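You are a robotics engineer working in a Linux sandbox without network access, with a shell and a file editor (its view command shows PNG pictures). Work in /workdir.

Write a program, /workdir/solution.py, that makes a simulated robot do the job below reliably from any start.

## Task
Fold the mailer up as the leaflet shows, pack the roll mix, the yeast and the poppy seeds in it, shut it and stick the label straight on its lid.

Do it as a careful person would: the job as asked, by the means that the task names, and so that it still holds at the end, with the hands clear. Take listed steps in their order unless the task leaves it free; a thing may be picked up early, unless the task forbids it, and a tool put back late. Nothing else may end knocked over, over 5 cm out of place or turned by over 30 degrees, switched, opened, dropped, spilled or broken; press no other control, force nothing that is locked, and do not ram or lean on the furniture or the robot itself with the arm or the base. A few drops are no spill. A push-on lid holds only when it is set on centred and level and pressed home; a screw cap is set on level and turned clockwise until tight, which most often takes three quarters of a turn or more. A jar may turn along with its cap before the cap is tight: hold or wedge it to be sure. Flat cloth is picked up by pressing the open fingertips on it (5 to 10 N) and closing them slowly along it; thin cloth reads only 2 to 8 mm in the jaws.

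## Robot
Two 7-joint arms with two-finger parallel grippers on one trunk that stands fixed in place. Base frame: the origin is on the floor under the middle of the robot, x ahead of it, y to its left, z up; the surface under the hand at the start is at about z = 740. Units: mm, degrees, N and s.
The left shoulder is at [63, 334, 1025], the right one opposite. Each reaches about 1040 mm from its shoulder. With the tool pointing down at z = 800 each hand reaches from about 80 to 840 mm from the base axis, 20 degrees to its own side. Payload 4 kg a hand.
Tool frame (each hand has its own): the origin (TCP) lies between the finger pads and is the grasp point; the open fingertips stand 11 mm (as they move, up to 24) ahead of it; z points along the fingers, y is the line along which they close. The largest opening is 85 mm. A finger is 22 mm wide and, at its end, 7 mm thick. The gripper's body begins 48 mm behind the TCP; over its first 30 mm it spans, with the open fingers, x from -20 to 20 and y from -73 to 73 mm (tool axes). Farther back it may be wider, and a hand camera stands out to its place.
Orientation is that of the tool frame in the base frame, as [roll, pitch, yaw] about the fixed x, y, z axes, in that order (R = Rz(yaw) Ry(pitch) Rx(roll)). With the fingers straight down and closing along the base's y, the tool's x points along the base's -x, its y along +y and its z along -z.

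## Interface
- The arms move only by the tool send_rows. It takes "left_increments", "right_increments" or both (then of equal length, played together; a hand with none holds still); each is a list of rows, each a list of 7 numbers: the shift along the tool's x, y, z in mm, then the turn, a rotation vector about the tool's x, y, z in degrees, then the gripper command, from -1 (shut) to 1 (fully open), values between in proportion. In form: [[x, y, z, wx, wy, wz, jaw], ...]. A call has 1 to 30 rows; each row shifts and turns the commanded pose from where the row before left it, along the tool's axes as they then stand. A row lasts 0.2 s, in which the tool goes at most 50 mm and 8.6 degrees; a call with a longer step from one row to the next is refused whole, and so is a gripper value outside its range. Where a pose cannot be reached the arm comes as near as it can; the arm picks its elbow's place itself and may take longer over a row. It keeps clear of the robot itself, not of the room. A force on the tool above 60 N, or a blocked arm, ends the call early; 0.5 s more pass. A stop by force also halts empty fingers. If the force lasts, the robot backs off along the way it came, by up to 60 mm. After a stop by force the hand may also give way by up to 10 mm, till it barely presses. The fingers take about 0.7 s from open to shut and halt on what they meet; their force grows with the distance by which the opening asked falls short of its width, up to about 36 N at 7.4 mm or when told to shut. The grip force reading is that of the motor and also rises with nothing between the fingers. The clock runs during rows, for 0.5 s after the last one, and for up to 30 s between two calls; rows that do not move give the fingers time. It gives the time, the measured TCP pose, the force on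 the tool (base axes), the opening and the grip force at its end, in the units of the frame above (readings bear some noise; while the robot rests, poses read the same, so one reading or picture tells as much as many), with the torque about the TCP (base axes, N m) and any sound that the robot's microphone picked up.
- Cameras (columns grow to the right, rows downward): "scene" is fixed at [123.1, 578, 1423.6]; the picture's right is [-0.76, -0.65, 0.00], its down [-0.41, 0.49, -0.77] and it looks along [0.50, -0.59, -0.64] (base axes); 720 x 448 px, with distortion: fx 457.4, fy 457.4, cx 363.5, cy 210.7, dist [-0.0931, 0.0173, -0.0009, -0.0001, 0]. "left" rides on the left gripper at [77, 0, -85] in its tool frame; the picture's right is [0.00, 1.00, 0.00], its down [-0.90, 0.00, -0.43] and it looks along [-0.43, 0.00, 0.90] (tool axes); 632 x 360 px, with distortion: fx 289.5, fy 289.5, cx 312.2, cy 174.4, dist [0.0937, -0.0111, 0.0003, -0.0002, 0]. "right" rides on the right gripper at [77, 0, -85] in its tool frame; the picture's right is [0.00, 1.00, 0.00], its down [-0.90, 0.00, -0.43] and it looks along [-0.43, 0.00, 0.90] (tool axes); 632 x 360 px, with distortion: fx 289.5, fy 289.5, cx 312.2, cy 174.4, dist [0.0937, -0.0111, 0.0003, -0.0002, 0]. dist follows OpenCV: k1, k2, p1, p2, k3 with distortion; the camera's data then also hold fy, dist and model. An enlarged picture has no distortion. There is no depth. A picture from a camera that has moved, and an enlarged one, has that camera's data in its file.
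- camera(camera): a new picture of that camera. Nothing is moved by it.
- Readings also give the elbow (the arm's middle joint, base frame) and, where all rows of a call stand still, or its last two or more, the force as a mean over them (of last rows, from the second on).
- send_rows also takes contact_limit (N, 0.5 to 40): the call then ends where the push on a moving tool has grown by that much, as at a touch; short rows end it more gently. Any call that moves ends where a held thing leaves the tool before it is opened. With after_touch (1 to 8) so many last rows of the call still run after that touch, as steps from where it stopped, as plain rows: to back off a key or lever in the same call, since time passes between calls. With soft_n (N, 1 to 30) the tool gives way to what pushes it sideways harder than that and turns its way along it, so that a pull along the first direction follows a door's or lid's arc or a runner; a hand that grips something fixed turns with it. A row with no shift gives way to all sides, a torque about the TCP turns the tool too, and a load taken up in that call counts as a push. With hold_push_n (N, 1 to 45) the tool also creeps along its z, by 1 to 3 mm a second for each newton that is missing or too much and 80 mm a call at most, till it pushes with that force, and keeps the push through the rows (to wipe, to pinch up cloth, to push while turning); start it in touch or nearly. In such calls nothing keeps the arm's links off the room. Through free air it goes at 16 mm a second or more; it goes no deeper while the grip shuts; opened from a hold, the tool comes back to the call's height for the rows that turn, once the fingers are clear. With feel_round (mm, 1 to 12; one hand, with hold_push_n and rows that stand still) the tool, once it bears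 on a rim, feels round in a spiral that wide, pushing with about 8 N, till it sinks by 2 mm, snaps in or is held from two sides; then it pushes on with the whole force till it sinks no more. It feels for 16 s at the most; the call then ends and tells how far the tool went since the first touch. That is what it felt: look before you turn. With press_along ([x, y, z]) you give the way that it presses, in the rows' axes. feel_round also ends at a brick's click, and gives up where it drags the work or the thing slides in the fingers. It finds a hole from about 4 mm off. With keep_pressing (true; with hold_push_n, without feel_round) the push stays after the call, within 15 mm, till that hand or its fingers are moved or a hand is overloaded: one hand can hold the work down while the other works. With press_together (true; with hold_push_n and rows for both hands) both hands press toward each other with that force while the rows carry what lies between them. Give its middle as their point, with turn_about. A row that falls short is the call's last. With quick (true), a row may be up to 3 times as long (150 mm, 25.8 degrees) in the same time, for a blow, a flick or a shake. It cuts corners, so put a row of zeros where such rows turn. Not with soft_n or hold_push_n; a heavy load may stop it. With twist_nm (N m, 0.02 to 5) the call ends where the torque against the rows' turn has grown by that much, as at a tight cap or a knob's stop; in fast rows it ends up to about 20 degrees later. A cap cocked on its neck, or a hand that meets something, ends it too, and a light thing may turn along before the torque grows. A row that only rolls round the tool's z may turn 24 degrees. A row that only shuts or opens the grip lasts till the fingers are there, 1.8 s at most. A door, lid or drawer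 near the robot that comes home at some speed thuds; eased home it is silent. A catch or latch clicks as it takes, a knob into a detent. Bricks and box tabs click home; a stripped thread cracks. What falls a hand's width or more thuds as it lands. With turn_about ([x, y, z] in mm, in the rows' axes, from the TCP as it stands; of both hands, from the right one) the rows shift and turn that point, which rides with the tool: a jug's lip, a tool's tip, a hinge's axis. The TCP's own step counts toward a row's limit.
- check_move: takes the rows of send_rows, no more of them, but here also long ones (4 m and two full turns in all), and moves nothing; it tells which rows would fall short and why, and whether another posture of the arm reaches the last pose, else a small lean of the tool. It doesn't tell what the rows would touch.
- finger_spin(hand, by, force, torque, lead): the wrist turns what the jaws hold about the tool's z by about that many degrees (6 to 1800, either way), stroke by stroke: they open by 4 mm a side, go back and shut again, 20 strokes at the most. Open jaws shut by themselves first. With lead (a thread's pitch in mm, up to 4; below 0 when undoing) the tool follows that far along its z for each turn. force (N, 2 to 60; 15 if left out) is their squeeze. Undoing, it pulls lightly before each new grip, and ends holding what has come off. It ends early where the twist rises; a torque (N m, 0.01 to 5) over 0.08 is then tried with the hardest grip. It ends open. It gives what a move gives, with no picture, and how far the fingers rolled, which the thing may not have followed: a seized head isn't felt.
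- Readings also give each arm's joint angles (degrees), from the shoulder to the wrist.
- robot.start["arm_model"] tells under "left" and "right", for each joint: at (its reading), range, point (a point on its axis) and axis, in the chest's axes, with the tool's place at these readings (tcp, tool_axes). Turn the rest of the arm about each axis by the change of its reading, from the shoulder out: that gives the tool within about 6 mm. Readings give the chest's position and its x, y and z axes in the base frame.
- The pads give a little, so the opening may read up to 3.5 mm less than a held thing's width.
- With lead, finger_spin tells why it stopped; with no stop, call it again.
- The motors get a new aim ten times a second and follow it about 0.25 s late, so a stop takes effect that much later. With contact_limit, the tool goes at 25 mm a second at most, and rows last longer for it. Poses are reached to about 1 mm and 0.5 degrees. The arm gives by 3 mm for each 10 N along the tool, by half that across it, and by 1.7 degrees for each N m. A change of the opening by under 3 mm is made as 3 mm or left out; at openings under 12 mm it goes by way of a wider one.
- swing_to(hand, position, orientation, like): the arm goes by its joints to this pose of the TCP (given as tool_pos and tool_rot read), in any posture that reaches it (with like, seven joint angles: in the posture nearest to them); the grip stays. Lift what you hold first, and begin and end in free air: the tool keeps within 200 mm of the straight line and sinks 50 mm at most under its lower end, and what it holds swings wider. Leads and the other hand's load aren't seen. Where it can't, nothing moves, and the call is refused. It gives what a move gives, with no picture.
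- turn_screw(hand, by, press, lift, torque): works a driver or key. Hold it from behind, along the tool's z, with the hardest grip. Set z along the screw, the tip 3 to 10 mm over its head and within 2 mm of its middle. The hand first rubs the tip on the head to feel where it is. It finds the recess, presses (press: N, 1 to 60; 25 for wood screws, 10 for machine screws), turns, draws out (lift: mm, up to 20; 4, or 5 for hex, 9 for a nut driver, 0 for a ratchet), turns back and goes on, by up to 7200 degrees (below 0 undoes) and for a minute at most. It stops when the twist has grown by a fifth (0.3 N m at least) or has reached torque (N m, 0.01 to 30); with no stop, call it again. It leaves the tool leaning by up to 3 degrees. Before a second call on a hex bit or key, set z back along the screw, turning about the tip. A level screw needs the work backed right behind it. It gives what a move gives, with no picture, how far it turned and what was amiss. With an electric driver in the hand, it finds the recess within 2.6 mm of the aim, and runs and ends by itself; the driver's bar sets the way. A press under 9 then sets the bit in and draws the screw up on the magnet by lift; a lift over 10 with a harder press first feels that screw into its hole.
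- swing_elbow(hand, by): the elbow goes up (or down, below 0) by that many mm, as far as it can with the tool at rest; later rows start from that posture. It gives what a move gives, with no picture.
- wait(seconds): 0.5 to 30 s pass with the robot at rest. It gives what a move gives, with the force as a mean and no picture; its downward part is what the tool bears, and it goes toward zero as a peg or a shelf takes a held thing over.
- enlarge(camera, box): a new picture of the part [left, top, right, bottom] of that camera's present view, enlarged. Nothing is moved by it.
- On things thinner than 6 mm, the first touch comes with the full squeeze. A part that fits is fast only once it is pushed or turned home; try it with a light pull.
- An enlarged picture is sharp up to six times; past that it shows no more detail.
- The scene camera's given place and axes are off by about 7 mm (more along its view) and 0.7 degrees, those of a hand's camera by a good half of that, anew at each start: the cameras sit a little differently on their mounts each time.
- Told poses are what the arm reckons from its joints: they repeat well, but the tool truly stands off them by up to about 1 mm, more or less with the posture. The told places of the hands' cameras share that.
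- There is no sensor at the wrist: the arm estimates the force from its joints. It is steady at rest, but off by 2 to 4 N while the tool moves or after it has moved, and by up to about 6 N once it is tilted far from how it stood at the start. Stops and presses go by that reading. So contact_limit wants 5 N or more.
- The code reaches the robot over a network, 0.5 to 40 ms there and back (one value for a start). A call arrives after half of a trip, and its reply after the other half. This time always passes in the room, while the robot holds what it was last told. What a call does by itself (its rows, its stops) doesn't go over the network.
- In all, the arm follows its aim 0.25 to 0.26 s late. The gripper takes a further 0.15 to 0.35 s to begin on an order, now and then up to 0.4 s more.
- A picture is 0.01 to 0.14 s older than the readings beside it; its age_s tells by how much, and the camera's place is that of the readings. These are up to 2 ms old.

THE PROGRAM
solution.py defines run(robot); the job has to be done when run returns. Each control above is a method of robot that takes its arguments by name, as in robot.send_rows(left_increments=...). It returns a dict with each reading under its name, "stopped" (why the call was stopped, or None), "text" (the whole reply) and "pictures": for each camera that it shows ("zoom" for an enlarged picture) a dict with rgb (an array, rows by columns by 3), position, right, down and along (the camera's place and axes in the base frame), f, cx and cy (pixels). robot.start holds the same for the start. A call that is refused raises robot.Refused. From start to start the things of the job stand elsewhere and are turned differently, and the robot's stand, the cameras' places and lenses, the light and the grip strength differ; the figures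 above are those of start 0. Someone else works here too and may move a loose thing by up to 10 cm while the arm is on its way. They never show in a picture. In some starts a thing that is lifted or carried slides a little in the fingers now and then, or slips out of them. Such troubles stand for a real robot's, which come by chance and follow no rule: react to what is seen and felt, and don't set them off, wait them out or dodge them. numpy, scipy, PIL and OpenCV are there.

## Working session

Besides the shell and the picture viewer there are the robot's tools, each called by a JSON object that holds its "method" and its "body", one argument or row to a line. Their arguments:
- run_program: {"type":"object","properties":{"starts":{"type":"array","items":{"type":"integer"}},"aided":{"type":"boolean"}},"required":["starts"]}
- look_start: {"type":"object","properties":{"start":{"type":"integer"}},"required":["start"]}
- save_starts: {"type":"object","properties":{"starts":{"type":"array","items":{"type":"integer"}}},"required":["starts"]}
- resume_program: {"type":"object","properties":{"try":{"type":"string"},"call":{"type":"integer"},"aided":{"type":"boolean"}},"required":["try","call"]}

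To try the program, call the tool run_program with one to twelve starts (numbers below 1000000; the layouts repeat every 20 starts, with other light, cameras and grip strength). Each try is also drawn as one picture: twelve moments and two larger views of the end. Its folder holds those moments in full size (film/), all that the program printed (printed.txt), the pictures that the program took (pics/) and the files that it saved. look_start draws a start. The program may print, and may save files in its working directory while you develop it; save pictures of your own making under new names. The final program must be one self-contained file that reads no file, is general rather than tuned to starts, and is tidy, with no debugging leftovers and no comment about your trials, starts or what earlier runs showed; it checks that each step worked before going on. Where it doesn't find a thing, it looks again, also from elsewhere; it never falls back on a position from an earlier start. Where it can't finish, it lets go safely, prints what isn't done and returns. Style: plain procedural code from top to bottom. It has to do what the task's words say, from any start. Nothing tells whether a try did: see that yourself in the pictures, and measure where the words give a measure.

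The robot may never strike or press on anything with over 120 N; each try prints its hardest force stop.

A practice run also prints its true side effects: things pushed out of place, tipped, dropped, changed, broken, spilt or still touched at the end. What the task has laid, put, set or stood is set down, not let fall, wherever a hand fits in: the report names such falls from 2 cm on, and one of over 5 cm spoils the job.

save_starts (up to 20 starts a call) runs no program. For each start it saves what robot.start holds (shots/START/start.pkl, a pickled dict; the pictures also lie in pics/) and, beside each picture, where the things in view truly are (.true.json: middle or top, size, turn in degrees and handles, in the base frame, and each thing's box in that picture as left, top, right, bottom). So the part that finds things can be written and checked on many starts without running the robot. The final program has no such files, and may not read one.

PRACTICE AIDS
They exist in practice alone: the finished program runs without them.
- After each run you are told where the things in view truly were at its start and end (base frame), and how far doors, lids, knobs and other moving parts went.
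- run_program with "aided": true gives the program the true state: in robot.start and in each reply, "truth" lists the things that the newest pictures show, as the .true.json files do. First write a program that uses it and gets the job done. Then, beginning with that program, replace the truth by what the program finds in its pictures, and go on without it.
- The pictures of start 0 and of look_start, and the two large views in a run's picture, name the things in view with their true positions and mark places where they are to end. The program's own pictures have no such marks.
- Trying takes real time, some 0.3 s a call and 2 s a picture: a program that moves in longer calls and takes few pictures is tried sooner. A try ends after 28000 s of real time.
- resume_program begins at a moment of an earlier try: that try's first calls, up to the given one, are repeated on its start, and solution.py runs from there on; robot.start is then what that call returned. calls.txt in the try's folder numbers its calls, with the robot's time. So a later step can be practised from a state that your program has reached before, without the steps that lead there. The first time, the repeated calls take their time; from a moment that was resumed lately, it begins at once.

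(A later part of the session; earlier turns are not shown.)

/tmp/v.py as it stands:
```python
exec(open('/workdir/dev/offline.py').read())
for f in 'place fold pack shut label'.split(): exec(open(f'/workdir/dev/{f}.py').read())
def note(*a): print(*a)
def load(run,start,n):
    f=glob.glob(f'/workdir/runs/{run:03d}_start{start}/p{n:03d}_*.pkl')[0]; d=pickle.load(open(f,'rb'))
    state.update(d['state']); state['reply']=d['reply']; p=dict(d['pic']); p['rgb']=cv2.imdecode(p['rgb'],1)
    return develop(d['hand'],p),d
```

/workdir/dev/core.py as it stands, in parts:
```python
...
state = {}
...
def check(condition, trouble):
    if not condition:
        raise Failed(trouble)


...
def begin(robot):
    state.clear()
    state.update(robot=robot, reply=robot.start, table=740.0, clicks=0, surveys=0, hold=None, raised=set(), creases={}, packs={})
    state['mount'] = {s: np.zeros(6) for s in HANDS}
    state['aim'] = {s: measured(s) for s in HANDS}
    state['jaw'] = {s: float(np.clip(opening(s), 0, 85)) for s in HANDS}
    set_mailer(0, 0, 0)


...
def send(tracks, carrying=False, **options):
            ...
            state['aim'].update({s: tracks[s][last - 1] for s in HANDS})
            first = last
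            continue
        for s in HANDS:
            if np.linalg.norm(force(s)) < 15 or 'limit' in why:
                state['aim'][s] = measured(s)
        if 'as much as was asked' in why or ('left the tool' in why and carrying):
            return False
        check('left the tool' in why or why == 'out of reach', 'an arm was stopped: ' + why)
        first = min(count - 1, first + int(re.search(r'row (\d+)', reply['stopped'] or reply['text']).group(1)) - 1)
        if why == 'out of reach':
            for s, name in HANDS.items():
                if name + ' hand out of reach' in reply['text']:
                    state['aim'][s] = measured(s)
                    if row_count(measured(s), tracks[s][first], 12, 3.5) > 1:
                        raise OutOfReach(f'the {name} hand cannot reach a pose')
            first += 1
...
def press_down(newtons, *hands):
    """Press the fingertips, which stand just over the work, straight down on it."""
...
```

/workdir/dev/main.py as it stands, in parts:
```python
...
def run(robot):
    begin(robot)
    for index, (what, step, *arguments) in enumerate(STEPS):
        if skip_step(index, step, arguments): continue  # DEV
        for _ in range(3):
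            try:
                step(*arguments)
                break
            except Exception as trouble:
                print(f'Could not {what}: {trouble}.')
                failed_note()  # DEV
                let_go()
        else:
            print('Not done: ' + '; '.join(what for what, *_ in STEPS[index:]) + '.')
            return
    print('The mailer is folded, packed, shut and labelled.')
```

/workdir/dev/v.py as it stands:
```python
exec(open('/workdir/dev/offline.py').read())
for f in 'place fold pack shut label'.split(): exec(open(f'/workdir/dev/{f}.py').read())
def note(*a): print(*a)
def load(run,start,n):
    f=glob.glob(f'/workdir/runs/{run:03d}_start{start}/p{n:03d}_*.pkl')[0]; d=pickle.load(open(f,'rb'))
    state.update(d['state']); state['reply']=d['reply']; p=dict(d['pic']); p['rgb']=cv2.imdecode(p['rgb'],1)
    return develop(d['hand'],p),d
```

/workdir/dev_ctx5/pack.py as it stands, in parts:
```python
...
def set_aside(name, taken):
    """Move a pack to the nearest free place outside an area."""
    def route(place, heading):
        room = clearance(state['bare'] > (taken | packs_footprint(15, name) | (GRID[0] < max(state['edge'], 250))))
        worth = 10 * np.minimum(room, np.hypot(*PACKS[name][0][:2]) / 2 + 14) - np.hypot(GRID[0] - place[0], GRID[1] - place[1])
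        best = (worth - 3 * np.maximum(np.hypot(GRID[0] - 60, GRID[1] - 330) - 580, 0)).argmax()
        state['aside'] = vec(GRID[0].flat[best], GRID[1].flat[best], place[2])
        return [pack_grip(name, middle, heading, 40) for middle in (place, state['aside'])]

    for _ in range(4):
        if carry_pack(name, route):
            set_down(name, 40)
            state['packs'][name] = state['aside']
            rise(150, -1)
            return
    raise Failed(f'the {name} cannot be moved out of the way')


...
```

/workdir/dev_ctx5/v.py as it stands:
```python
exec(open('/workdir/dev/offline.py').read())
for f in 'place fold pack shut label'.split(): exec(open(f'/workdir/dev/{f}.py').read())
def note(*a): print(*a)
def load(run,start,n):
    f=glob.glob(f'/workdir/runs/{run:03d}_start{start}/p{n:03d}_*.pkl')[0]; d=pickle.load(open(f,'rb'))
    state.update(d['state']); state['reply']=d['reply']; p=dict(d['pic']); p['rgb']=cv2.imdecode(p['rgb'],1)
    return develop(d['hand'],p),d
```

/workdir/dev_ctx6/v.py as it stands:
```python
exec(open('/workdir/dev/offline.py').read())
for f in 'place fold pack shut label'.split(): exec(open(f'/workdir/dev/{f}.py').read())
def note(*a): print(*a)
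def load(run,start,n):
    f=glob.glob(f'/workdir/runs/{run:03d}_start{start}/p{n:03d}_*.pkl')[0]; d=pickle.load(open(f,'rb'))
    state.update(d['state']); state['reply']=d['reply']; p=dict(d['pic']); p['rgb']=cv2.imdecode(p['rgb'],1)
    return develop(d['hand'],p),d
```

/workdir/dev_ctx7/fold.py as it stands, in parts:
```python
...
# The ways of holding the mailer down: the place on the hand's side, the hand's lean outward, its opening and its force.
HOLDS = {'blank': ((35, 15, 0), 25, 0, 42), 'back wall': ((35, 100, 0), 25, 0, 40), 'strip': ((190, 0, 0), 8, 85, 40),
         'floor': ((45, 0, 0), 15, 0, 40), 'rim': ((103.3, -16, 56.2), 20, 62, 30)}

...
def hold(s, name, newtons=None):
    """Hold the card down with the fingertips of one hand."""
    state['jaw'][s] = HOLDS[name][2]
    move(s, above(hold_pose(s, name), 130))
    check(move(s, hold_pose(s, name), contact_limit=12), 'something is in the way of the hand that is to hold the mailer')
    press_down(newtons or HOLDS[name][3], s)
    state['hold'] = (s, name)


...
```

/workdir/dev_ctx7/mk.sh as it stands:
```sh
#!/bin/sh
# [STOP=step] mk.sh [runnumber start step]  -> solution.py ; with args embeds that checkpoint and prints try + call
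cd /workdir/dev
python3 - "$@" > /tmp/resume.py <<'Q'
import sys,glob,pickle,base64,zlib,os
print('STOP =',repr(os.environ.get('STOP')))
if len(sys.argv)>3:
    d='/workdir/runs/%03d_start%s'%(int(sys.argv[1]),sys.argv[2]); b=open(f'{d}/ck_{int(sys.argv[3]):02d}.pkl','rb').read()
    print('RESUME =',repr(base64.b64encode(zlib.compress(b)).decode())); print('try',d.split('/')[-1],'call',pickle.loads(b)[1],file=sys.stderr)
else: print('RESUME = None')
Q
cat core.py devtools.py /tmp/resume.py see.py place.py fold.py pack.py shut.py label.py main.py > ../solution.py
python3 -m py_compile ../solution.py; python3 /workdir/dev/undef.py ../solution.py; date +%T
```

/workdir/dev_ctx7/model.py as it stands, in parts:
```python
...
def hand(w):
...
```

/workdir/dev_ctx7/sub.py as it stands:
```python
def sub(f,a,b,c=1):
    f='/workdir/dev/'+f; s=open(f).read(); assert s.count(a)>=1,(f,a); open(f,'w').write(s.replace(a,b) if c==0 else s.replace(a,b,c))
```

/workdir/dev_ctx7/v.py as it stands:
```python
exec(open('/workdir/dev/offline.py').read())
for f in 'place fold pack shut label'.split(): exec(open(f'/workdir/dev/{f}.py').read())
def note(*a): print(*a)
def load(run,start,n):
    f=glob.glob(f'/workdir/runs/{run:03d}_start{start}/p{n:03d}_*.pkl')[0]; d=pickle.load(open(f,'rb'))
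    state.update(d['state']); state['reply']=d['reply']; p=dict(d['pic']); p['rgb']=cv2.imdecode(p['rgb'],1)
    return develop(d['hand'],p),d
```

```bash
cd /workdir && sed -n '7,22p' runs/062_start119/trace.txt | cut -c1-200; grep "preload\|flap" runs/062_start119/log.txt | cut -c1-150; python3 - <<'E'
exec(open('/workdir/dev/v.py').read())
for r,s,ns in ((60,119,(12,14,16)),(60,112,(16,18)),(60,113,(33,35))):
    for n in ns:
        p,d=load(r,s,n); y=d['reply']; print(s,n,y['time'],np.array(y['right_tool_pos']),np.array(y['right_wrist_force']),np.array(y['right_joint angles']),np.array(y['right_ft_torque']))
E
```

```text
89.8 02break_ 4 R p 476,-79,903 f -1,0,-1 e 332,-448,1323 q -22,46,-63,101,25,44,-132 | L p 400,296,1030 f 0,-1,-1 e 109,361,1442 q -26,8,-36,102,5,71,-89 | 
95.5 02break_ 4 R p 476,-79,772 f -1,4,-1 e 393,-426,1263 q -15,56,-49,107,35,26,-134 | L p 400,296,1030 f 0,-1,-1 e 109,361,1442 q -26,8,-36,102,5,71,-89 | 
96.4 02break_ 2 R p 476,-79,773 f -1,4,-1 e 393,-426,1264 q -15,56,-49,107,35,26,-134 | L p 400,296,1030 f 0,-1,-1 e 109,361,1442 q -26,8,-36,102,5,71,-89 | 
97.5 02break_ 3 R p 476,-79,769 f -1,1,12 e 394,-425,1263 q -15,56,-48,108,35,25,-134 | L p 400,296,1030 f 0,-1,-1 e 109,361,1442 q -26,8,-36,102,5,71,-89 | 
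98.6 02break_ 2 R p 475,-80,769 f -2,2,29 e 393,-425,1264 q -15,56,-48,108,35,24,-134 | L p 400,296,1031 f 0,-1,-1 e 110,361,1442 q -26,8,-36,102,5,71,-89 | 
99.5 02break_ 2 R p 475,-80,769 f -2,1,40 e 393,-425,1265 q -15,56,-48,108,35,23,-134 | L p 399,296,1031 f 0,-1,-1 e 110,361,1442 q -26,9,-36,102,5,71,-89 | 
101.2 02break_ 2 R p 475,-80,769 f -2,2,40 e 393,-425,1265 q -15,56,-48,108,35,23,-134 | L p 399,296,1031 f 1,-1,-1 e 109,361,1442 q -26,8,-35,102,5,71,-89 | 
102.8 02break_ sw R p 475,-80,769 f -2,1,40 e 393,-425,1265 q -15,56,-48,108,35,23,-134 | L p 400,296,1031 f -0,0,0 e 113,377,1440 q -35,10,-48,102,8,71,-107 | 
105.1 02break_ 5 R p 475,-80,769 f -2,2,40 e 393,-425,1265 q -15,56,-48,108,35,23,-134 | L p 452,116,1005 f -0,0,-1 e 250,341,1400 q -1,28,-46,87,20,74,-140 | 
106.8 02break_ 2 R p 475,-80,769 f -2,2,40 e 394,-428,1262 q -15,56,-49,108,37,24,-135 | L p 452,116,1005 f -0,1,-1 e 251,341,1400 q -1,28,-46,87,20,74,-140 | 
108.9 02break_ 8 R p 475,-80,769 f -2,2,39 e 394,-428,1262 q -15,56,-49,108,37,24,-135 | L p 372,-11,768 f -0,1,1 e 278,148,1335 q 41,43,-11,104,18,33,-157 | 
110.0 02break_ 3 R p 475,-80,769 f -2,2,40 e 394,-428,1262 q -15,56,-49,108,37,24,-135 | L p 374,-10,753 f 0,2,5 e 282,138,1327 q 42,44,-10,104,17,31,-156 | 
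111.2 02break_ 3 R p 475,-80,769 f -2,2,39 e 394,-428,1262 q -15,56,-49,108,37,24,-135 | L p 384,-11,752 f -4,-1,5 e 289,141,1323 q 41,45,-10,103,17,33,-154 | 
112.3 02break_ 3 R p 475,-80,769 f 10,3,36 e 391,-425,1267 q -15,55,-48,110,37,21,-136 | L p 384,-11,752 f -5,-1,5 e 289,141,1323 q 41,45,-10,103,17,33,-154 | 
113.4 02break_ 3 R p 475,-80,769 f 9,3,35 e 390,-424,1268 q -15,55,-47,110,37,21,-136 | L p 385,-11,752 f -18,-0,6 e 292,142,1321 q 40,45,-10,102,16,33,-153 | 
116.1 02break_ 11 R p 475,-81,769 f 10,2,36 e 390,-424,1268 q -15,55,-47,110,37,21,-136 | L p 417,-9,802 f -12,3,10 e 289,169,1339 q 36,42,-12,96,14,43,-148 | 
113 preload 14 short -1.6 [ 0.5 17.8 -6.3]
116 flap R 36,16,7 f 1,-10,-36 L -28,-39,51 f 4,12,-10 | FW=60 | -0,5,1 -2 0
119 12 108.3 [475.2 -80.2 768.4] [ 0.  -1.  38.2] [ -14.9   56.2  -48.3  108.1   35.7   24.  -134.4] [-0.1  0.1  0.5]
119 14 150.3 [476.7 -80.2 768.5] [ 0.2  0.1 38.8] [ -14.2   55.3  -46.8  108.7   34.    22.2 -134.2] [-0.   0.1  0.2]
119 16 194.7 [478.4 -81.5 768.4] [-0.9 -0.3 39.6] [ -14.    54.8  -46.3  109.1   34.9   21.5 -136.6] [-0.4 -0.   0.3]
112 16 151.4 [421.1  68.2 768.6] [-3.4 -4.2 39.5] [  13.1   51.3  -35.8  106.8   30.2   12.8 -151.9] [ 0.3 -0.3 -0.1]
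112 18 195.2 [423.2  66.5 768.6] [-3.3 -2.5 41. ] [  14.1   50.5  -33.9  107.6   27.7   11.1 -152. ] [ 0.1 -0.2 -0.1]
113 33 643.5 [469.7  52.2 768.1] [-1.1 -0.8 39.7] [  14.3   53.8  -37.7   94.4   35.8   31.8 -157.7] [-0.7 -0.1  0.1]
113 35 704.2 [471.6  26.  768.1] [-1.2 -0.1 41.3] [  10.9   52.9  -38.3   97.4   36.7   30.5 -155.8] [-0.7 -0.2  0.1]
```

```bash
cd /workdir/dev && python3 - <<'E'
from sub import sub
sub('fold.py',"""HOLDS = {'blank': ((35, 15, 0), 25, 0, 42), 'back wall': ((35, 100, 0), 25, 0, 40), 'strip': ((190, 0, 0), 8, 85, 40),
         'floor': ((45, 0, 0), 15, 0, 40), 'rim'""","""HOLDS = {'blank': ((35, 15, 0), 25, 0, 36), 'back wall': ((35, 100, 0), 25, 0, 33), 'strip': ((190, 0, 0), 8, 85, 35),
         'floor': ((45, 0, 0), 15, 0, 35), 'rim'""")
sub('fold.py','''    """Hold the card down with the fingertips of one hand."""''','''    """Hold the card down with the fingertips of one hand; more gently once an arm has been overloaded."""''')
sub('fold.py',"press_down(newtons or HOLDS[name][3], s)","press_down(newtons or max(HOLDS[name][3] - 4 * state['overloads'], 27), s)")
sub('core.py',"clicks=0, surveys=0, hold=None, raised=set(), creases={}, packs={})","clicks=0, surveys=0, overloads=0)\n    state.update(hold=None, raised=set(), creases={}, packs={})")
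sub('core.py',"""        check('left the tool' in why or why""","""        state['overloads'] += 'limit' in why
        check('left the tool' in why or why""")
sub('main.py',"for _ in range(3):","for _ in range(4):")
E
cd ..; dev/mk.sh; grep -h "stopped in" runs/05[346]*/log.txt runs/060*/log.txt | sed 's/^[0-9]* *//; s/row [0-9]*/row/' | cut -c1-140 | sort | uniq -c | sort -rn | head
```

```text
04:38:13
    192 ! ["stopped in row (left hand): the force on the tool changed by as much as was asked; the commanded pose now lies on the row's line"]
    166 ! ['stopped in row (right hand): LEFT']
     85 ! ['stopped in row (left hand): LEFT']
     19 ! ["stopped in row (left hand): the force on the tool changed by as much as was asked; the commanded pose now lies on the row's lin"]
      9 ! ['heard: click, click', 'stopped in row (right hand): LEFT']
      8 ! ['heard: click, click', 'stopped in row (left hand): LEFT']
      6 ! ['stopped in row (right hand): the force on the tool passed its limit at 60 N (the readings are from after the stop); the commande']
      5 FAILED ['File "solution.py", line 143, in move_both', 'File "solution.py", line 120, in send', 'File "solution.py", line 25, in check', 'rai
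      3 FAILED ['File "solution.py", line 131, in move_both', 'File "solution.py", line 116, in send', 'File "solution.py", line 21, in check', 'rai
      1 ! ['stopped in row (right hand): the force on the tool passed its limit at 60 N (the readings are from after the stop); the command']
```

{"method": "run_program", "body": {
  "starts": [119,113,117,121,123,125,129,135],
  "aided": true
}}

```text
start 119: the program ran to its end; ended at 1227 s after 766 calls; force stops 0; side effects: none; picture: runs/063_start119/film.png
truly, at the start (base frame, mm): mailer middle [467.0, -36.0, 741.0], turned -71.0 degrees; roll mix middle [693.0, 252.0, 756.0], turned 54.0 degrees; mailer inside top [471.0, -35.0, 743.0], turned -71.0 degrees; yeast middle [496.0, 253.0, 750.0], turned 176.0 degrees; poppy seeds middle [422.0, 330.0, 750.0], turned 132.0 degrees; label middle [653.0, -350.0, 815.0], turned -62.0 degrees; mailer right front ear middle [425.0, -179.0, 741.0], turned to -0.0 degrees (shut 90.0, open 0.0); mailer right outer wall middle [509.0, -156.0, 741.0], turned to -0.0 degrees (shut 90.0, open 0.0); mailer front wall middle [384.0, -65.0, 741.0], turned to 0.0 degrees (shut 90.0, open 0.0); mailer right wall top middle [520.0, -187.0, 741.0], turned to 0.0 degrees (shut 90.0, open 0.0); mailer right inner wall middle [531.0, -217.0, 741.0], turned to 0.0 degrees (shut 90.0, open 0.0); mailer right back ear middle [589.0, -121.0, 741.0], turned to 0.0 degrees (shut 90.0, open 0.0); mailer back wall middle [550.0, -7.0, 741.0], turned to -0.0 degrees (shut 90.0, open 0.0); mailer left front ear middle [345.0, 49.0, 741.0], turned to -0.0 degrees (shut 90.0, open 0.0); mailer left inner wall middle [403.0, 145.0, 741.0], turned to 0.0 degrees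 (shut 90.0, open 0.0); mailer left outer wall middle [425.0, 84.0, 741.0], turned to -0.0 degrees (shut 90.0, open 0.0)
truly, at the end (base frame, mm): mailer middle [559.0, 77.0, 741.0], turned -87.0 degrees; label middle [563.0, 56.0, 799.0], turned -85.0 degrees; mailer left wall top middle [553.0, 172.0, 800.0], turned to 85.6 degrees (shut 90.0, open 0.0); mailer right wall top middle [565.0, -18.0, 800.0], turned to 86.9 degrees (shut 90.0, open 0.0); mailer left outer wall middle [553.0, 175.0, 771.0], turned to 89.5 degrees (shut 90.0, open 0.0); mailer right outer wall middle [565.0, -22.0, 771.0], turned to 89.5 degrees (shut 90.0, open 0.0); mailer left inner wall middle [554.0, 168.0, 772.0], turned to 93.7 degrees (shut 90.0, open 0.0); mailer left lid wing middle [554.0, 161.0, 776.0], turned to 96.3 degrees (shut 90.0, open 0.0); mailer right inner wall middle [565.0, -15.0, 771.0], turned to 92.4 degrees (shut 90.0, open 0.0); mailer right lid wing middle [565.0, -8.0, 776.0], turned to 95.6 degrees (shut 90.0, open 0.0); label feeder middle [684.0, -333.0, 777.0], turned -62.0 degrees; mailer front wall middle [500.0, 73.0, 770.0], turned to 89.4 degrees (shut 90.0, open 0.0); mailer tuck flap middle [503.0, 73.0, 769.0], turned to 88.0 degrees (shut 90.0, open 0.0); mailer lid middle [560.0, 77.0, 797.0], turned to 91.5 degrees (shut 90.0, open 0.0)
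truly, parts that move: mailer right front ear turns from 90 (shut) to 0 (open) degrees: -0 at the start, -27.8 to 122 on the way, 89.5 at the end; mailer right outer wall turns from 90 (shut) to 0 (open) degrees: -0 at the start, -0.2 to 90.5 on the way, 89.5 at the end; mailer front wall turns from 90 (shut) to 0 (open) degrees: 0 at the start, 0 to 148.3 on the way, 89.4 at the end; mailer right wall top turns from 90 (shut) to 0 (open) degrees: 0 at the start, -3.2 to 88.4 on the way, 86.9 at the end; mailer right inner wall turns from 90 (shut) to 0 (open) degrees: 0 at the start, 0 to 140.3 on the way, 92.4 at the end; mailer right back ear turns from 90 (shut) to 0 (open) degrees: 0 at the start, -63.7 to 122.2 on the way, 89.5 at the end; mailer back wall turns from 90 (shut) to 0 (open) degrees: -0 at the start, -0 to 158 on the way, 90.8 at the end; mailer left front ear turns from 90 (shut) to 0 (open) degrees: -0 at the start, -27.8 to 124.3 on the way, 89.5 at the end
The mailer is folded, packed, shut and labelled.

start 113: the program ran to its end; ended at 1299 s after 787 calls; force stops 0; side effects: none; picture: runs/063_start113/film.png
truly, at the start (base frame, mm): mailer middle [517.0, 39.0, 741.0], turned -89.0 degrees; roll mix middle [697.0, 312.0, 756.0], turned -30.0 degrees; mailer inside top [521.0, 39.0, 743.0], turned -89.0 degrees; yeast middle [460.0, 393.0, 750.0], turned -4.0 degrees; poppy seeds middle [612.0, 463.0, 750.0], turned -2.0 degrees; label middle [633.0, -195.0, 815.0], turned -65.0 degrees; mailer left inner wall middle [513.0, 231.0, 741.0], turned to 0.0 degrees (shut 90.0, open 0.0); mailer right front ear middle [432.0, -84.0, 741.0], turned to -0.0 degrees (shut 90.0, open 0.0); mailer right outer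 wall middle [519.0, -89.0, 741.0], turned to -0.0 degrees (shut 90.0, open 0.0); mailer right wall top middle [520.0, -121.0, 741.0], turned to 0.0 degrees (shut 90.0, open 0.0); mailer left wall top middle [514.0, 199.0, 741.0], turned to 0.0 degrees (shut 90.0, open 0.0); mailer right inner wall middle [520.0, -153.0, 741.0], turned to 0.0 degrees (shut 90.0, open 0.0); mailer front wall middle [429.0, 37.0, 741.0], turned to 0.0 degrees (shut 90.0, open 0.0); mailer left outer wall middle [515.0, 166.0, 741.0], turned to -0.0 degrees (shut 90.0, open 0.0); mailer right back ear middle [606.0, -80.0, 741.0], turned to 0.0 degrees (shut 90.0, open 0.0); mailer left back ear middle [601.0, 162.0, 741.0], turned to 0.0 degrees (shut 90.0, open 0.0)
truly, at the end (base frame, mm): label middle [567.0, 187.0, 799.0], turned -86.0 degrees; mailer left wall top middle [559.0, 305.0, 800.0], turned to 88.3 degrees (shut 90.0, open 0.0); mailer right wall top middle [568.0, 115.0, 800.0], turned to 85.6 degrees (shut 90.0, open 0.0); label feeder middle [665.0, -180.0, 777.0], turned -65.0 degrees; mailer left outer wall middle [559.0, 309.0, 771.0], turned to 89.5 degrees (shut 90.0, open 0.0); mailer right outer wall middle [568.0, 112.0, 771.0], turned to 89.5 degrees (shut 90.0, open 0.0); mailer left inner wall middle [559.0, 301.0, 771.0], turned to 91.0 degrees (shut 90.0, open 0.0); mailer right inner wall middle [567.0, 119.0, 772.0], turned to 93.7 degrees (shut 90.0, open 0.0); mailer right lid wing middle [568.0, 125.0, 776.0], turned to 95.5 degrees (shut 90.0, open 0.0); mailer left lid wing middle [560.0, 295.0, 776.0], turned to 96.4 degrees (shut 90.0, open 0.0); mailer front wall middle [504.0, 207.0, 770.0], turned to 89.6 degrees (shut 90.0, open 0.0);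 mailer tuck flap middle [507.0, 207.0, 769.0], turned to 88.0 degrees (shut 90.0, open 0.0); mailer lid middle [564.0, 210.0, 797.0], turned to 91.5 degrees (shut 90.0, open 0.0)
truly, parts that move: mailer left inner wall turns from 90 (shut) to 0 (open) degrees: 0 at the start, 0 to 140.8 on the way, 91 at the end; mailer right front ear turns from 90 (shut) to 0 (open) degrees: -0 at the start, -34 to 123.2 on the way, 89.5 at the end; mailer right outer wall turns from 90 (shut) to 0 (open) degrees: -0 at the start, -0.3 to 91.8 on the way, 89.5 at the end; mailer right wall top turns from 90 (shut) to 0 (open) degrees: 0 at the start, -2.5 to 88.1 on the way, 85.6 at the end; mailer left wall top turns from 90 (shut) to 0 (open) degrees: 0 at the start, -3.1 to 89.6 on the way, 88.3 at the end; mailer right inner wall turns from 90 (shut) to 0 (open) degrees: 0 at the start, 0 to 140.1 on the way, 93.7 at the end; mailer front wall turns from 90 (shut) to 0 (open) degrees: 0 at the start, 0 to 149.8 on the way, 89.6 at the end; mailer left outer wall turns from 90 (shut) to 0 (open) degrees: -0 at the start, -0 to 90.5 on the way, 89.5 at the end
The mailer is folded, packed, shut and labelled.

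start 117: the program ran to its end; ended at 1346 s after 822 calls; force stops 0; side effects: none; picture: runs/063_start117/film.png
truly, at the start (base frame, mm): mailer middle [517.0, 136.0, 741.0], turned -119.0 degrees; roll mix middle [695.0, 354.0, 756.0], turned 153.0 degrees; mailer inside top [520.0, 134.0, 743.0], turned -119.0 degrees; yeast middle [446.0, 372.0, 750.0], turned 118.0 degrees; poppy seeds middle [540.0, 435.0, 750.0], turned 178.0 degrees; label middle [746.0, -303.0, 815.0], turned -103.0 degrees; mailer right inner wall middle [423.0, -31.0, 741.0], turned to 0.0 degrees (shut 90.0, open 0.0); mailer right wall top middle [438.0, -4.0, 741.0], turned to 0.0 degrees (shut 90.0, open 0.0); mailer right outer wall middle [454.0, 25.0, 741.0], turned to -0.0 degrees (shut 90.0, open 0.0); mailer right front ear middle [382.0, 73.0, 741.0], turned to -0.0 degrees (shut 90.0, open 0.0); mailer right back ear middle [533.0, -12.0, 741.0], turned to 0.0 degrees (shut 90.0, open 0.0); mailer left inner wall middle [610.0, 303.0, 741.0], turned to 0.0 degrees (shut 90.0, open 0.0); mailer left front ear middle [500.0, 284.0, 741.0], turned to -0.0 degrees (shut 90.0, open 0.0); mailer front wall middle [440.0, 179.0, 741.0], turned to 0.0 degrees (shut 90.0, open 0.0); mailer left wall top middle [595.0, 275.0, 741.0], turned to 0.0 degrees (shut 90.0, open 0.0); mailer right lid wing middle [617.0, -45.0, 741.0], turned to 0.0 degrees (shut 90.0, open 0.0)
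truly, at the end (base frame, mm): mailer middle [561.0, 100.0, 741.0], turned -89.0 degrees; label middle [562.0, 79.0, 799.0], turned -89.0 degrees; mailer right wall top middle [563.0, 4.0, 800.0], turned to 87.8 degrees (shut 90.0, open 0.0); mailer left wall top middle [560.0, 195.0, 800.0], turned to 83.4 degrees (shut 90.0, open 0.0); mailer right outer wall middle [563.0, 1.0, 771.0], turned to 89.5 degrees (shut 90.0, open 0.0); mailer left outer wall middle [560.0, 198.0, 771.0], turned to 89.6 degrees (shut 90.0, open 0.0); mailer right inner wall middle [563.0, 8.0, 771.0], turned to 91.5 degrees (shut 90.0, open 0.0); mailer left inner wall middle [560.0, 191.0, 772.0], turned to 95.8 degrees (shut 90.0, open 0.0); mailer left front ear middle [526.0, 194.0, 770.0], turned to 89.5 degrees (shut 90.0, open 0.0); mailer right lid wing middle [563.0, 16.0, 776.0], turned to 98.2 degrees (shut 90.0, open 0.0); mailer left lid wing middle [560.0, 185.0, 776.0], turned to 95.0 degrees (shut 90.0, open 0.0); mailer front wall middle [502.0, 99.0, 770.0], turned to 89.3 degrees (shut 90.0, open 0.0); mailer tuck flap middle [505.0, 99.0, 769.0], turned to 88.0 degrees (shut 90.0, open 0.0); mailer lid middle [562.0, 100.0, 797.0], turned to 91.5 degrees (shut 90.0, open 0.0)
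truly, parts that move: mailer right inner wall turns from 90 (shut) to 0 (open) degrees: 0 at the start, 0 to 140.4 on the way, 91.5 at the end; mailer right wall top turns from 90 (shut) to 0 (open) degrees: 0 at the start, -3 to 89.2 on the way, 87.8 at the end; mailer right outer wall turns from 90 (shut) to 0 (open) degrees: -0 at the start, -0.2 to 90.5 on the way, 89.5 at the end; mailer right front ear turns from 90 (shut) to 0 (open) degrees: -0 at the start, -32.1 to 122.8 on the way, 89.5 at the end; mailer right back ear turns from 90 (shut) to 0 (open) degrees: 0 at the start, -60.2 to 121.2 on the way, 89.5 at the end; mailer left inner wall turns from 90 (shut) to 0 (open) degrees: 0 at the start, 0 to 140.4 on the way, 95.8 at the end; mailer left front ear turns from 90 (shut) to 0 (open) degrees: -0 at the start, -32.1 to 120.7 on the way, 89.5 at the end; mailer front wall turns from 90 (shut) to 0 (open) degrees: 0 at the start, 0 to 149.4 on the way, 89.3 at the end
Could not shut the lid: the lid does not stay shut.
The mailer is folded, packed, shut and labelled.

start 121: the program ran to its end; ended at 1354 s after 780 calls; force stops 0; side effects: none; picture: runs/063_start121/film.png
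truly, at the start (base frame, mm): mailer middle [401.0, 103.0, 741.0], turned -104.0 degrees; roll mix middle [614.0, 396.0, 756.0], turned -65.0 degrees; mailer inside top [405.0, 102.0, 743.0], turned -104.0 degrees; yeast middle [407.0, 440.0, 750.0], turned -83.0 degrees; poppy seeds middle [559.0, 270.0, 750.0], turned 98.0 degrees; label middle [534.0, -235.0, 815.0], turned -78.0 degrees; mailer right outer wall middle [370.0, -21.0, 741.0], turned to -0.0 degrees (shut 90.0, open 0.0); mailer right wall top middle [363.0, -53.0, 741.0], turned to 0.0 degrees (shut 90.0, open 0.0); mailer right inner wall middle [355.0, -84.0, 741.0], turned to 0.0 degrees (shut 90.0, open 0.0); mailer right back ear middle [456.0, -36.0, 741.0], turned to 0.0 degrees (shut 90.0, open 0.0); mailer right front ear middle [288.0, 6.0, 741.0], turned to -0.0 degrees (shut 90.0, open 0.0); mailer left inner wall middle [446.0, 289.0, 741.0], turned to 0.0 degrees (shut 90.0, open 0.0); mailer back wall middle [486.0, 82.0, 741.0], turned to -0.0 degrees (shut 90.0, open 0.0); mailer front wall middle [315.0, 123.0, 741.0], turned to 0.0 degrees (shut 90.0, open 0.0); mailer right lid wing middle [546.0, -44.0, 741.0], turned to 0.0 degrees (shut 90.0, open 0.0); mailer left wall top middle [439.0, 258.0, 741.0], turned to 0.0 degrees (shut 90.0, open 0.0)
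truly, at the end (base frame, mm): mailer middle [563.0, 166.0, 741.0], turned -91.0 degrees; label middle [563.0, 142.0, 799.0], turned -90.0 degrees; label feeder middle [569.0, -227.0, 777.0], turned -78.0 degrees; mailer right wall top middle [561.0, 70.0, 800.0], turned to 84.9 degrees (shut 90.0, open 0.0); mailer left wall top middle [565.0, 261.0, 800.0], turned to 84.2 degrees (shut 90.0, open 0.0); mailer right outer wall middle [561.0, 67.0, 771.0], turned to 89.5 degrees (shut 90.0, open 0.0); mailer left outer wall middle [565.0, 264.0, 771.0], turned to 89.5 degrees (shut 90.0, open 0.0); mailer right inner wall middle [561.0, 74.0, 772.0], turned to 94.3 degrees (shut 90.0, open 0.0); mailer left inner wall middle [565.0, 257.0, 772.0], turned to 95.1 degrees (shut 90.0, open 0.0); mailer right lid wing middle [562.0, 81.0, 776.0], turned to 96.5 degrees (shut 90.0, open 0.0); mailer left lid wing middle [565.0, 250.0, 776.0], turned to 96.7 degrees (shut 90.0, open 0.0); mailer front wall middle [504.0, 167.0, 770.0], turned to 89.5 degrees (shut 90.0, open 0.0); mailer tuck flap middle [507.0, 167.0, 769.0], turned to 88.0 degrees (shut 90.0, open 0.0); mailer lid middle [564.0, 165.0, 797.0], turned to 91.5 degrees (shut 90.0, open 0.0)
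truly, parts that move: mailer right outer wall turns from 90 (shut) to 0 (open) degrees: -0 at the start, -0.1 to 91.6 on the way, 89.5 at the end; mailer right wall top turns from 90 (shut) to 0 (open) degrees: 0 at the start, -2.6 to 88.1 on the way, 84.9 at the end; mailer right inner wall turns from 90 (shut) to 0 (open) degrees: 0 at the start, 0 to 140.2 on the way, 94.3 at the end; mailer right back ear turns from 90 (shut) to 0 (open) degrees: 0 at the start, -59.1 to 121.9 on the way, 89.5 at the end; mailer right front ear turns from 90 (shut) to 0 (open) degrees: -0 at the start, -31.6 to 124.1 on the way, 89.5 at the end; mailer left inner wall turns from 90 (shut) to 0 (open) degrees: 0 at the start, 0 to 140 on the way, 95.1 at the end; mailer back wall turns from 90 (shut) to 0 (open) degrees: -0 at the start, -0 to 156.4 on the way, 90.8 at the end; mailer front wall turns from 90 (shut) to 0 (open) degrees: 0 at the start, 0 to 149.3 on the way, 89.5 at the end
The mailer is folded, packed, shut and labelled.

start 123: the program ran to its end; ended at 1308 s after 788 calls; force stops 0; side effects: none; picture: runs/063_start123/film.png
truly, at the start (base frame, mm): mailer middle [429.0, 58.0, 741.0], turned -78.0 degrees; roll mix middle [552.0, 302.0, 756.0], turned 164.0 degrees; mailer inside top [433.0, 59.0, 743.0], turned -78.0 degrees; yeast middle [526.0, 396.0, 750.0], turned -22.0 degrees; poppy seeds middle [552.0, 485.0, 750.0], turned -125.0 degrees; label middle [650.0, -226.0, 815.0], turned -122.0 degrees; mailer right outer wall middle [455.0, -67.0, 741.0], turned to -0.0 degrees (shut 90.0, open 0.0); mailer right wall top middle [462.0, -99.0, 741.0], turned to 0.0 degrees (shut 90.0, open 0.0); mailer right inner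 wall middle [468.0, -130.0, 741.0], turned to 0.0 degrees (shut 90.0, open 0.0); mailer right back ear middle [539.0, -43.0, 741.0], turned to 0.0 degrees (shut 90.0, open 0.0); mailer right front ear middle [369.0, -78.0, 741.0], turned to -0.0 degrees (shut 90.0, open 0.0); mailer back wall middle [516.0, 76.0, 741.0], turned to -0.0 degrees (shut 90.0, open 0.0); mailer front wall middle [343.0, 40.0, 741.0], turned to 0.0 degrees (shut 90.0, open 0.0); mailer right lid wing middle [623.0, -13.0, 741.0], turned to 0.0 degrees (shut 90.0, open 0.0); mailer lid middle [600.0, 93.0, 741.0], turned to -0.0 degrees (shut 90.0, open 0.0); mailer left inner wall middle [391.0, 246.0, 741.0], turned to 0.0 degrees (shut 90.0, open 0.0)
truly, at the end (base frame, mm): mailer middle [560.0, 183.0, 741.0], turned -85.0 degrees; label middle [566.0, 159.0, 799.0], turned -84.0 degrees; mailer left wall top middle [553.0, 278.0, 800.0], turned to 86.3 degrees (shut 90.0, open 0.0); mailer right wall top middle [568.0, 88.0, 800.0], turned to 80.1 degrees (shut 90.0, open 0.0); mailer right front ear middle [535.0, 85.0, 769.0], turned to 89.5 degrees (shut 90.0, open 0.0); mailer left outer wall middle [552.0, 281.0, 771.0], turned to 89.5 degrees (shut 90.0, open 0.0); mailer left inner wall middle [553.0, 274.0, 771.0], turned to 93.0 degrees (shut 90.0, open 0.0); mailer right outer wall middle [568.0, 85.0, 771.0], turned to 89.6 degrees (shut 90.0, open 0.0); mailer left lid wing middle [554.0, 267.0, 776.0], turned to 96.0 degrees (shut 90.0, open 0.0); mailer right inner wall middle [568.0, 92.0, 772.0], turned to 99.1 degrees (shut 90.0, open 0.0); mailer right lid wing middle [568.0, 98.0, 776.0], turned to 95.0 degrees (shut 90.0, open 0.0); label feeder middle [681.0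, -244.0, 777.0], turned -122.0 degrees; mailer front wall middle [501.0, 178.0, 770.0], turned to 89.5 degrees (shut 90.0, open 0.0); mailer tuck flap middle [504.0, 178.0, 769.0], turned to 88.0 degrees (shut 90.0, open 0.0); mailer lid middle [561.0, 183.0, 797.0], turned to 91.5 degrees (shut 90.0, open 0.0)
truly, parts that move: mailer right outer wall turns from 90 (shut) to 0 (open) degrees: -0 at the start, -0.3 to 90.5 on the way, 89.6 at the end; mailer right wall top turns from 90 (shut) to 0 (open) degrees: 0 at the start, -2.7 to 80.8 on the way, 80.1 at the end; mailer right inner wall turns from 90 (shut) to 0 (open) degrees: 0 at the start, 0 to 140.6 on the way, 99.1 at the end; mailer right back ear turns from 90 (shut) to 0 (open) degrees: 0 at the start, -61.6 to 122.3 on the way, 89.5 at the end; mailer right front ear turns from 90 (shut) to 0 (open) degrees: -0 at the start, -34.8 to 122.4 on the way, 89.5 at the end; mailer back wall turns from 90 (shut) to 0 (open) degrees: -0 at the start, -0 to 157.3 on the way, 90.8 at the end; mailer front wall turns from 90 (shut) to 0 (open) degrees: 0 at the start, 0 to 150.1 on the way, 89.5 at the end; mailer right lid wing turns from 90 (shut) to 0 (open) degrees: 0 at the start, -1 to 159.7 on the way, 95 at the end
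The mailer is folded, packed, shut and labelled.

start 125: the program ran to its end; ended at 1349 s after 828 calls; force stops 1, the hardest at 60 N; side effects: none; picture: runs/063_start125/film.png
truly, at the start (base frame, mm): mailer middle [396.0, 64.0, 741.0], turned -116.0 degrees; roll mix middle [624.0, 267.0, 756.0], turned 134.0 degrees; mailer inside top [400.0, 62.0, 743.0], turned -116.0 degrees; yeast middle [482.0, 422.0, 750.0], turned 111.0 degrees; poppy seeds middle [513.0, 330.0, 750.0], turned -60.0 degrees; label middle [473.0, -299.0, 815.0], turned -87.0 degrees; mailer right lid wing middle [507.0, -111.0, 741.0], turned to 0.0 degrees (shut 90.0, open 0.0); mailer lid middle [553.0, -13.0, 741.0], turned to -0.0 degrees (shut 90.0, open 0.0); mailer tuck flap middle [628.0, -49.0, 741.0], turned to -0.0 degrees (shut 90.0, open 0.0); mailer right back ear middle [421.0, -83.0, 741.0], turned to 0.0 degrees (shut 90.0, open 0.0); mailer back wall middle [476.0, 25.0, 741.0], turned to -0.0 degrees (shut 90.0, open 0.0); mailer left inner wall middle [481.0, 236.0, 741.0], turned to 0.0 degrees (shut 90.0, open 0.0); mailer left lid wing middle [602.0, 84.0, 741.0], turned to 0.0 degrees (shut 90.0, open 0.0); label feeder middle [508.0, -298.0, 777.0], turned -87.0 degrees; mailer left wall top middle [467.0, 208.0, 741.0], turned to 0.0 degrees (shut 90.0, open 0.0); mailer right outer wall middle [341.0, -51.0, 741.0], turned to -0.0 degrees (shut 90.0, open 0.0)
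truly, at the end (base frame, mm): mailer middle [561.0, 98.0, 741.0], turned -91.0 degrees; label middle [560.0, 76.0, 799.0], turned -91.0 degrees; label feeder middle [508.0, -298.0, 777.0], turned -87.0 degrees; mailer right wall top middle [559.0, 3.0, 800.0], turned to 87.6 degrees (shut 90.0, open 0.0); mailer left wall top middle [563.0, 194.0, 800.0], turned to 84.6 degrees (shut 90.0, open 0.0); mailer right front ear middle [526.0, 4.0, 769.0], turned to 89.5 degrees (shut 90.0, open 0.0); mailer right outer wall middle [559.0, 0.0, 771.0], turned to 89.5 degrees (shut 90.0, open 0.0); mailer left outer wall middle [563.0, 197.0, 771.0], turned to 89.5 degrees (shut 90.0, open 0.0); mailer right inner wall middle [559.0, 7.0, 771.0], turned to 91.7 degrees (shut 90.0, open 0.0); mailer right lid wing middle [560.0, 13.0, 776.0], turned to 94.9 degrees (shut 90.0, open 0.0); mailer left front ear middle [530.0, 194.0, 769.0], turned to 89.5 degrees (shut 90.0, open 0.0); mailer left inner wall middle [563.0, 190.0, 772.0], turned to 94.7 degrees (shut 90.0, open 0.0); mailer left lid wing middle [563.0, 183.0, 776.0], turned to 95.6 degrees (shut 90.0, open 0.0); mailer front wall middle [502.0, 100.0, 770.0], turned to 89.4 degrees (shut 90.0, open 0.0); mailer tuck flap middle [505.0, 100.0, 769.0], turned to 88.0 degrees (shut 90.0, open 0.0); mailer lid middle [562.0, 98.0, 797.0], turned to 91.5 degrees (shut 90.0, open 0.0)
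truly, parts that move: mailer right lid wing turns from 90 (shut) to 0 (open) degrees: 0 at the start, -0.6 to 159.7 on the way, 94.9 at the end; mailer lid turns from 90 (shut) to 0 (open) degrees: -0 at the start, -1.3 to 91.5 on the way, 91.5 at the end; mailer tuck flap turns from 90 (shut) to 0 (open) degrees: -0 at the start, -0.3 to 133.4 on the way, 88 at the end; mailer right back ear turns from 90 (shut) to 0 (open) degrees: 0 at the start, -60.2 to 121.6 on the way, 89.5 at the end; mailer back wall turns from 90 (shut) to 0 (open) degrees: -0 at the start, -0 to 156.8 on the way, 90.8 at the end; mailer left inner wall turns from 90 (shut) to 0 (open) degrees: 0 at the start, 0 to 140.5 on the way, 94.7 at the end; mailer left lid wing turns from 90 (shut) to 0 (open) degrees: 0 at the start, 0 to 160.7 on the way, 95.6 at the end; mailer left wall top turns from 90 (shut) to 0 (open) degrees: 0 at the start, -3.3 to 86.2 on the way, 84.6 at the end
Could not break the creases of the front and back walls: an arm was stopped: stopped in row 2 (right hand): the force on the tool passed its limit at 60 N (the readings are from after the stop); the commanded pose is now the measured one.
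Could not shut the lid: the lid does not stay shut.
The mailer is folded, packed, shut and labelled.

start 129: the program ran to its end; ended at 1311 s after 798 calls; force stops 0; side effects: none; picture: runs/063_start129/film.png
truly, at the start (base frame, mm): mailer middle [370.0, 5.0, 741.0], turned -107.0 degrees; roll mix middle [694.0, 278.0, 756.0], turned 95.0 degrees; mailer inside top [374.0, 4.0, 743.0], turned -107.0 degrees; yeast middle [493.0, 349.0, 750.0], turned 39.0 degrees; poppy seeds middle [566.0, 160.0, 750.0], turned 180.0 degrees; label middle [443.0, -317.0, 815.0], turned -74.0 degrees; mailer right back ear middle [416.0, -136.0, 741.0], turned to 0.0 degrees (shut 90.0, open 0.0); mailer back wall middle [454.0, -21.0, 741.0], turned to -0.0 degrees (shut 90.0, open 0.0); mailer right lid wing middle [505.0, -151.0, 741.0], turned to 0.0 degrees (shut 90.0, open 0.0); mailer lid middle [536.0, -47.0, 741.0], turned to -0.0 degrees (shut 90.0, open 0.0); mailer right outer wall middle [332.0, -116.0, 741.0], turned to -0.0 degrees (shut 90.0, open 0.0); mailer right wall top middle [322.0, -147.0, 741.0], turned to 0.0 degrees (shut 90.0, open 0.0); mailer tuck flap middle [615.0, -72.0, 741.0], turned to -0.0 degrees (shut 90.0, open 0.0); mailer right inner wall middle [313.0, -177.0, 741.0], turned to 0.0 degrees (shut 90.0, open 0.0); label feeder middle [478.0, -307.0, 777.0], turned -74.0 degrees; mailer left inner wall middle [428.0, 188.0, 741.0], turned to 0.0 degrees (shut 90.0, open 0.0)
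truly, at the end (base frame, mm): mailer middle [564.0, 77.0, 741.0], turned -93.0 degrees; label middle [564.0, 54.0, 799.0], turned -92.0 degrees; label feeder middle [478.0, -307.0, 777.0], turned -74.0 degrees; mailer right wall top middle [559.0, -18.0, 800.0], turned to 89.9 degrees (shut 90.0, open 0.0); mailer left wall top middle [569.0, 172.0, 800.0], turned to 87.8 degrees (shut 90.0, open 0.0); mailer right outer wall middle [559.0, -22.0, 771.0], turned to 89.5 degrees (shut 90.0, open 0.0); mailer left outer wall middle [569.0, 175.0, 771.0], turned to 89.5 degrees (shut 90.0, open 0.0); mailer right inner wall middle [559.0, -15.0, 771.0], turned to 89.4 degrees (shut 90.0, open 0.0); mailer right lid wing middle [560.0, -8.0, 776.0], turned to 96.2 degrees (shut 90.0, open 0.0); mailer left inner wall middle [569.0, 168.0, 771.0], turned to 91.5 degrees (shut 90.0, open 0.0); mailer front wall middle [505.0, 80.0, 770.0], turned to 89.3 degrees (shut 90.0, open 0.0); mailer lid middle [565.0, 77.0, 797.0], turned to 91.5 degrees (shut 90.0, open 0.0); mailer tuck flap middle [508.0, 80.0, 769.0], turned to 88.0 degrees (shut 90.0, open 0.0)
truly, parts that move: mailer right back ear turns from 90 (shut) to 0 (open) degrees: 0 at the start, -60.3 to 122.2 on the way, 89.5 at the end; mailer back wall turns from 90 (shut) to 0 (open) degrees: -0 at the start, -0 to 156.9 on the way, 90.8 at the end; mailer right lid wing turns from 90 (shut) to 0 (open) degrees: 0 at the start, -0.1 to 162.2 on the way, 96.2 at the end; mailer lid turns from 90 (shut) to 0 (open) degrees: -0 at the start, -1.5 to 91.5 on the way, 91.5 at the end; mailer right outer wall turns from 90 (shut) to 0 (open) degrees: -0 at the start, -0.1 to 91.4 on the way, 89.5 at the end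; mailer right wall top turns from 90 (shut) to 0 (open) degrees: 0 at the start, -2.7 to 91.1 on the way, 89.9 at the end; mailer tuck flap turns from 90 (shut) to 0 (open) degrees: -0 at the start, -0 to 112.8 on the way, 88 at the end; mailer right inner wall turns from 90 (shut) to 0 (open) degrees: 0 at the start, 0 to 139.9 on the way, 89.4 at the end
The mailer is folded, packed, shut and labelled.

start 135: the program ran to its end; ended at 1195 s after 858 calls; force stops 0; side effects: none; picture: runs/063_start135/film.png
truly, at the start (base frame, mm): mailer middle [541.0, 14.0, 741.0], turned -128.0 degrees; roll mix middle [515.0, 408.0, 756.0], turned -106.0 degrees; mailer inside top [544.0, 12.0, 743.0], turned -128.0 degrees; yeast middle [506.0, 255.0, 750.0], turned 150.0 degrees; poppy seeds middle [395.0, 237.0, 750.0], turned -56.0 degrees; label middle [644.0, -306.0, 815.0], turned -70.0 degrees; mailer left front ear middle [548.0, 163.0, 741.0], turned to -0.0 degrees (shut 90.0, open 0.0); mailer left inner wall middle [659.0, 165.0, 741.0], turned to 0.0 degrees (shut 90.0, open 0.0); mailer left wall top middle [640.0, 140.0, 741.0], turned to 0.0 degrees (shut 90.0, open 0.0); mailer left outer wall middle [620.0, 114.0, 741.0], turned to -0.0 degrees (shut 90.0, open 0.0); mailer right inner wall middle [422.0, -136.0, 741.0], turned to 0.0 degrees (shut 90.0, open 0.0); mailer right wall top middle [442.0, -111.0, 741.0], turned to 0.0 degrees (shut 90.0, open 0.0); mailer right outer wall middle [462.0, -86.0, 741.0], turned to -0.0 degrees (shut 90.0, open 0.0); mailer front wall middle [472.0, 69.0, 741.0], turned to 0.0 degrees (shut 90.0, open 0.0); mailer right back ear middle [534.0, -134.0, 741.0], turned to 0.0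 degrees (shut 90.0, open 0.0); mailer right front ear middle [398.0, -27.0, 741.0], turned to -0.0 degrees (shut 90.0, open 0.0)
truly, at the end (base frame, mm): mailer middle [464.0, 23.0, 741.0], turned -93.0 degrees; roll mix middle [515.0, 408.0, 756.0], turned -106.0 degrees; mailer inside top [468.0, 23.0, 743.0], turned -93.0 degrees; yeast middle [461.0, 330.0, 750.0], turned 149.0 degrees; poppy seeds middle [361.0, 329.0, 750.0], turned -56.0 degrees; label middle [644.0, -306.0, 815.0], turned -70.0 degrees; mailer right lid wing middle [521.0, -88.0, 858.0], turned to 0.2 degrees (shut 90.0, open 0.0); mailer left lid wing middle [531.0, 129.0, 858.0], turned to 0.0 degrees (shut 90.0, open 0.0); mailer left wall top middle [468.0, 118.0, 800.0], turned to 82.5 degrees (shut 90.0, open 0.0); mailer right wall top middle [459.0, -72.0, 800.0], turned to 88.4 degrees (shut 90.0, open 0.0); mailer left front ear middle [435.0, 120.0, 770.0], turned to 89.5 degrees (shut 90.0, open 0.0); mailer left outer wall middle [468.0, 122.0, 771.0], turned to 89.6 degrees (shut 90.0, open 0.0); mailer right outer wall middle [459.0, -75.0, 771.0], turned to 89.5 degrees (shut 90.0, open 0.0); mailer right front ear middle [426.0, -70.0, 770.0], turned to 89.5 degrees (shut 90.0, open 0.0); mailer left inner wall middle [468.0, 115.0, 772.0], turned to 96.7 degrees (shut 90.0, open 0.0); mailer tuck flap middle [529.0, 20.0, 940.0], turned to 1.2 degrees (shut 90.0, open 0.0)
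truly, parts that move: mailer left front ear turns from 90 (shut) to 0 (open) degrees: -0 at the start, -32.5 to 120 on the way, 89.5 at the end; mailer left inner wall turns from 90 (shut) to 0 (open) degrees: 0 at the start, 0 to 140.7 on the way, 96.7 at the end; mailer left wall top turns from 90 (shut) to 0 (open) degrees: 0 at the start, -2.8 to 82.5 on the way, 82.5 at the end; mailer left outer wall turns from 90 (shut) to 0 (open) degrees: -0 at the start, -0 to 90.5 on the way, 89.6 at the end; mailer right inner wall turns from 90 (shut) to 0 (open) degrees: 0 at the start, 0 to 139.7 on the way, 90.9 at the end; mailer right wall top turns from 90 (shut) to 0 (open) degrees: 0 at the start, -3 to 89.9 on the way, 88.4 at the end; mailer right outer wall turns from 90 (shut) to 0 (open) degrees: -0 at the start, -0 to 90.5 on the way, 89.5 at the end; mailer front wall turns from 90 (shut) to 0 (open) degrees: 0 at the start, 0 to 149.4 on the way, 89.1 at the end
Could not pack the roll mix: the roll mix cannot be put into the tray.
Could not pack the roll mix: the roll mix cannot be put into the tray.
Could not pack the roll mix: the roll mix cannot be put into the tray.
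Could not pack the roll mix: the roll mix cannot be put into the tray.
Not done: pack the roll mix; pack the yeast; pack the poppy seeds; fold the left wing; fold the right wing; fold the tuck flap; shut the lid; bring the box into place for the label; lay the label on the lid; press the label on straight.
```

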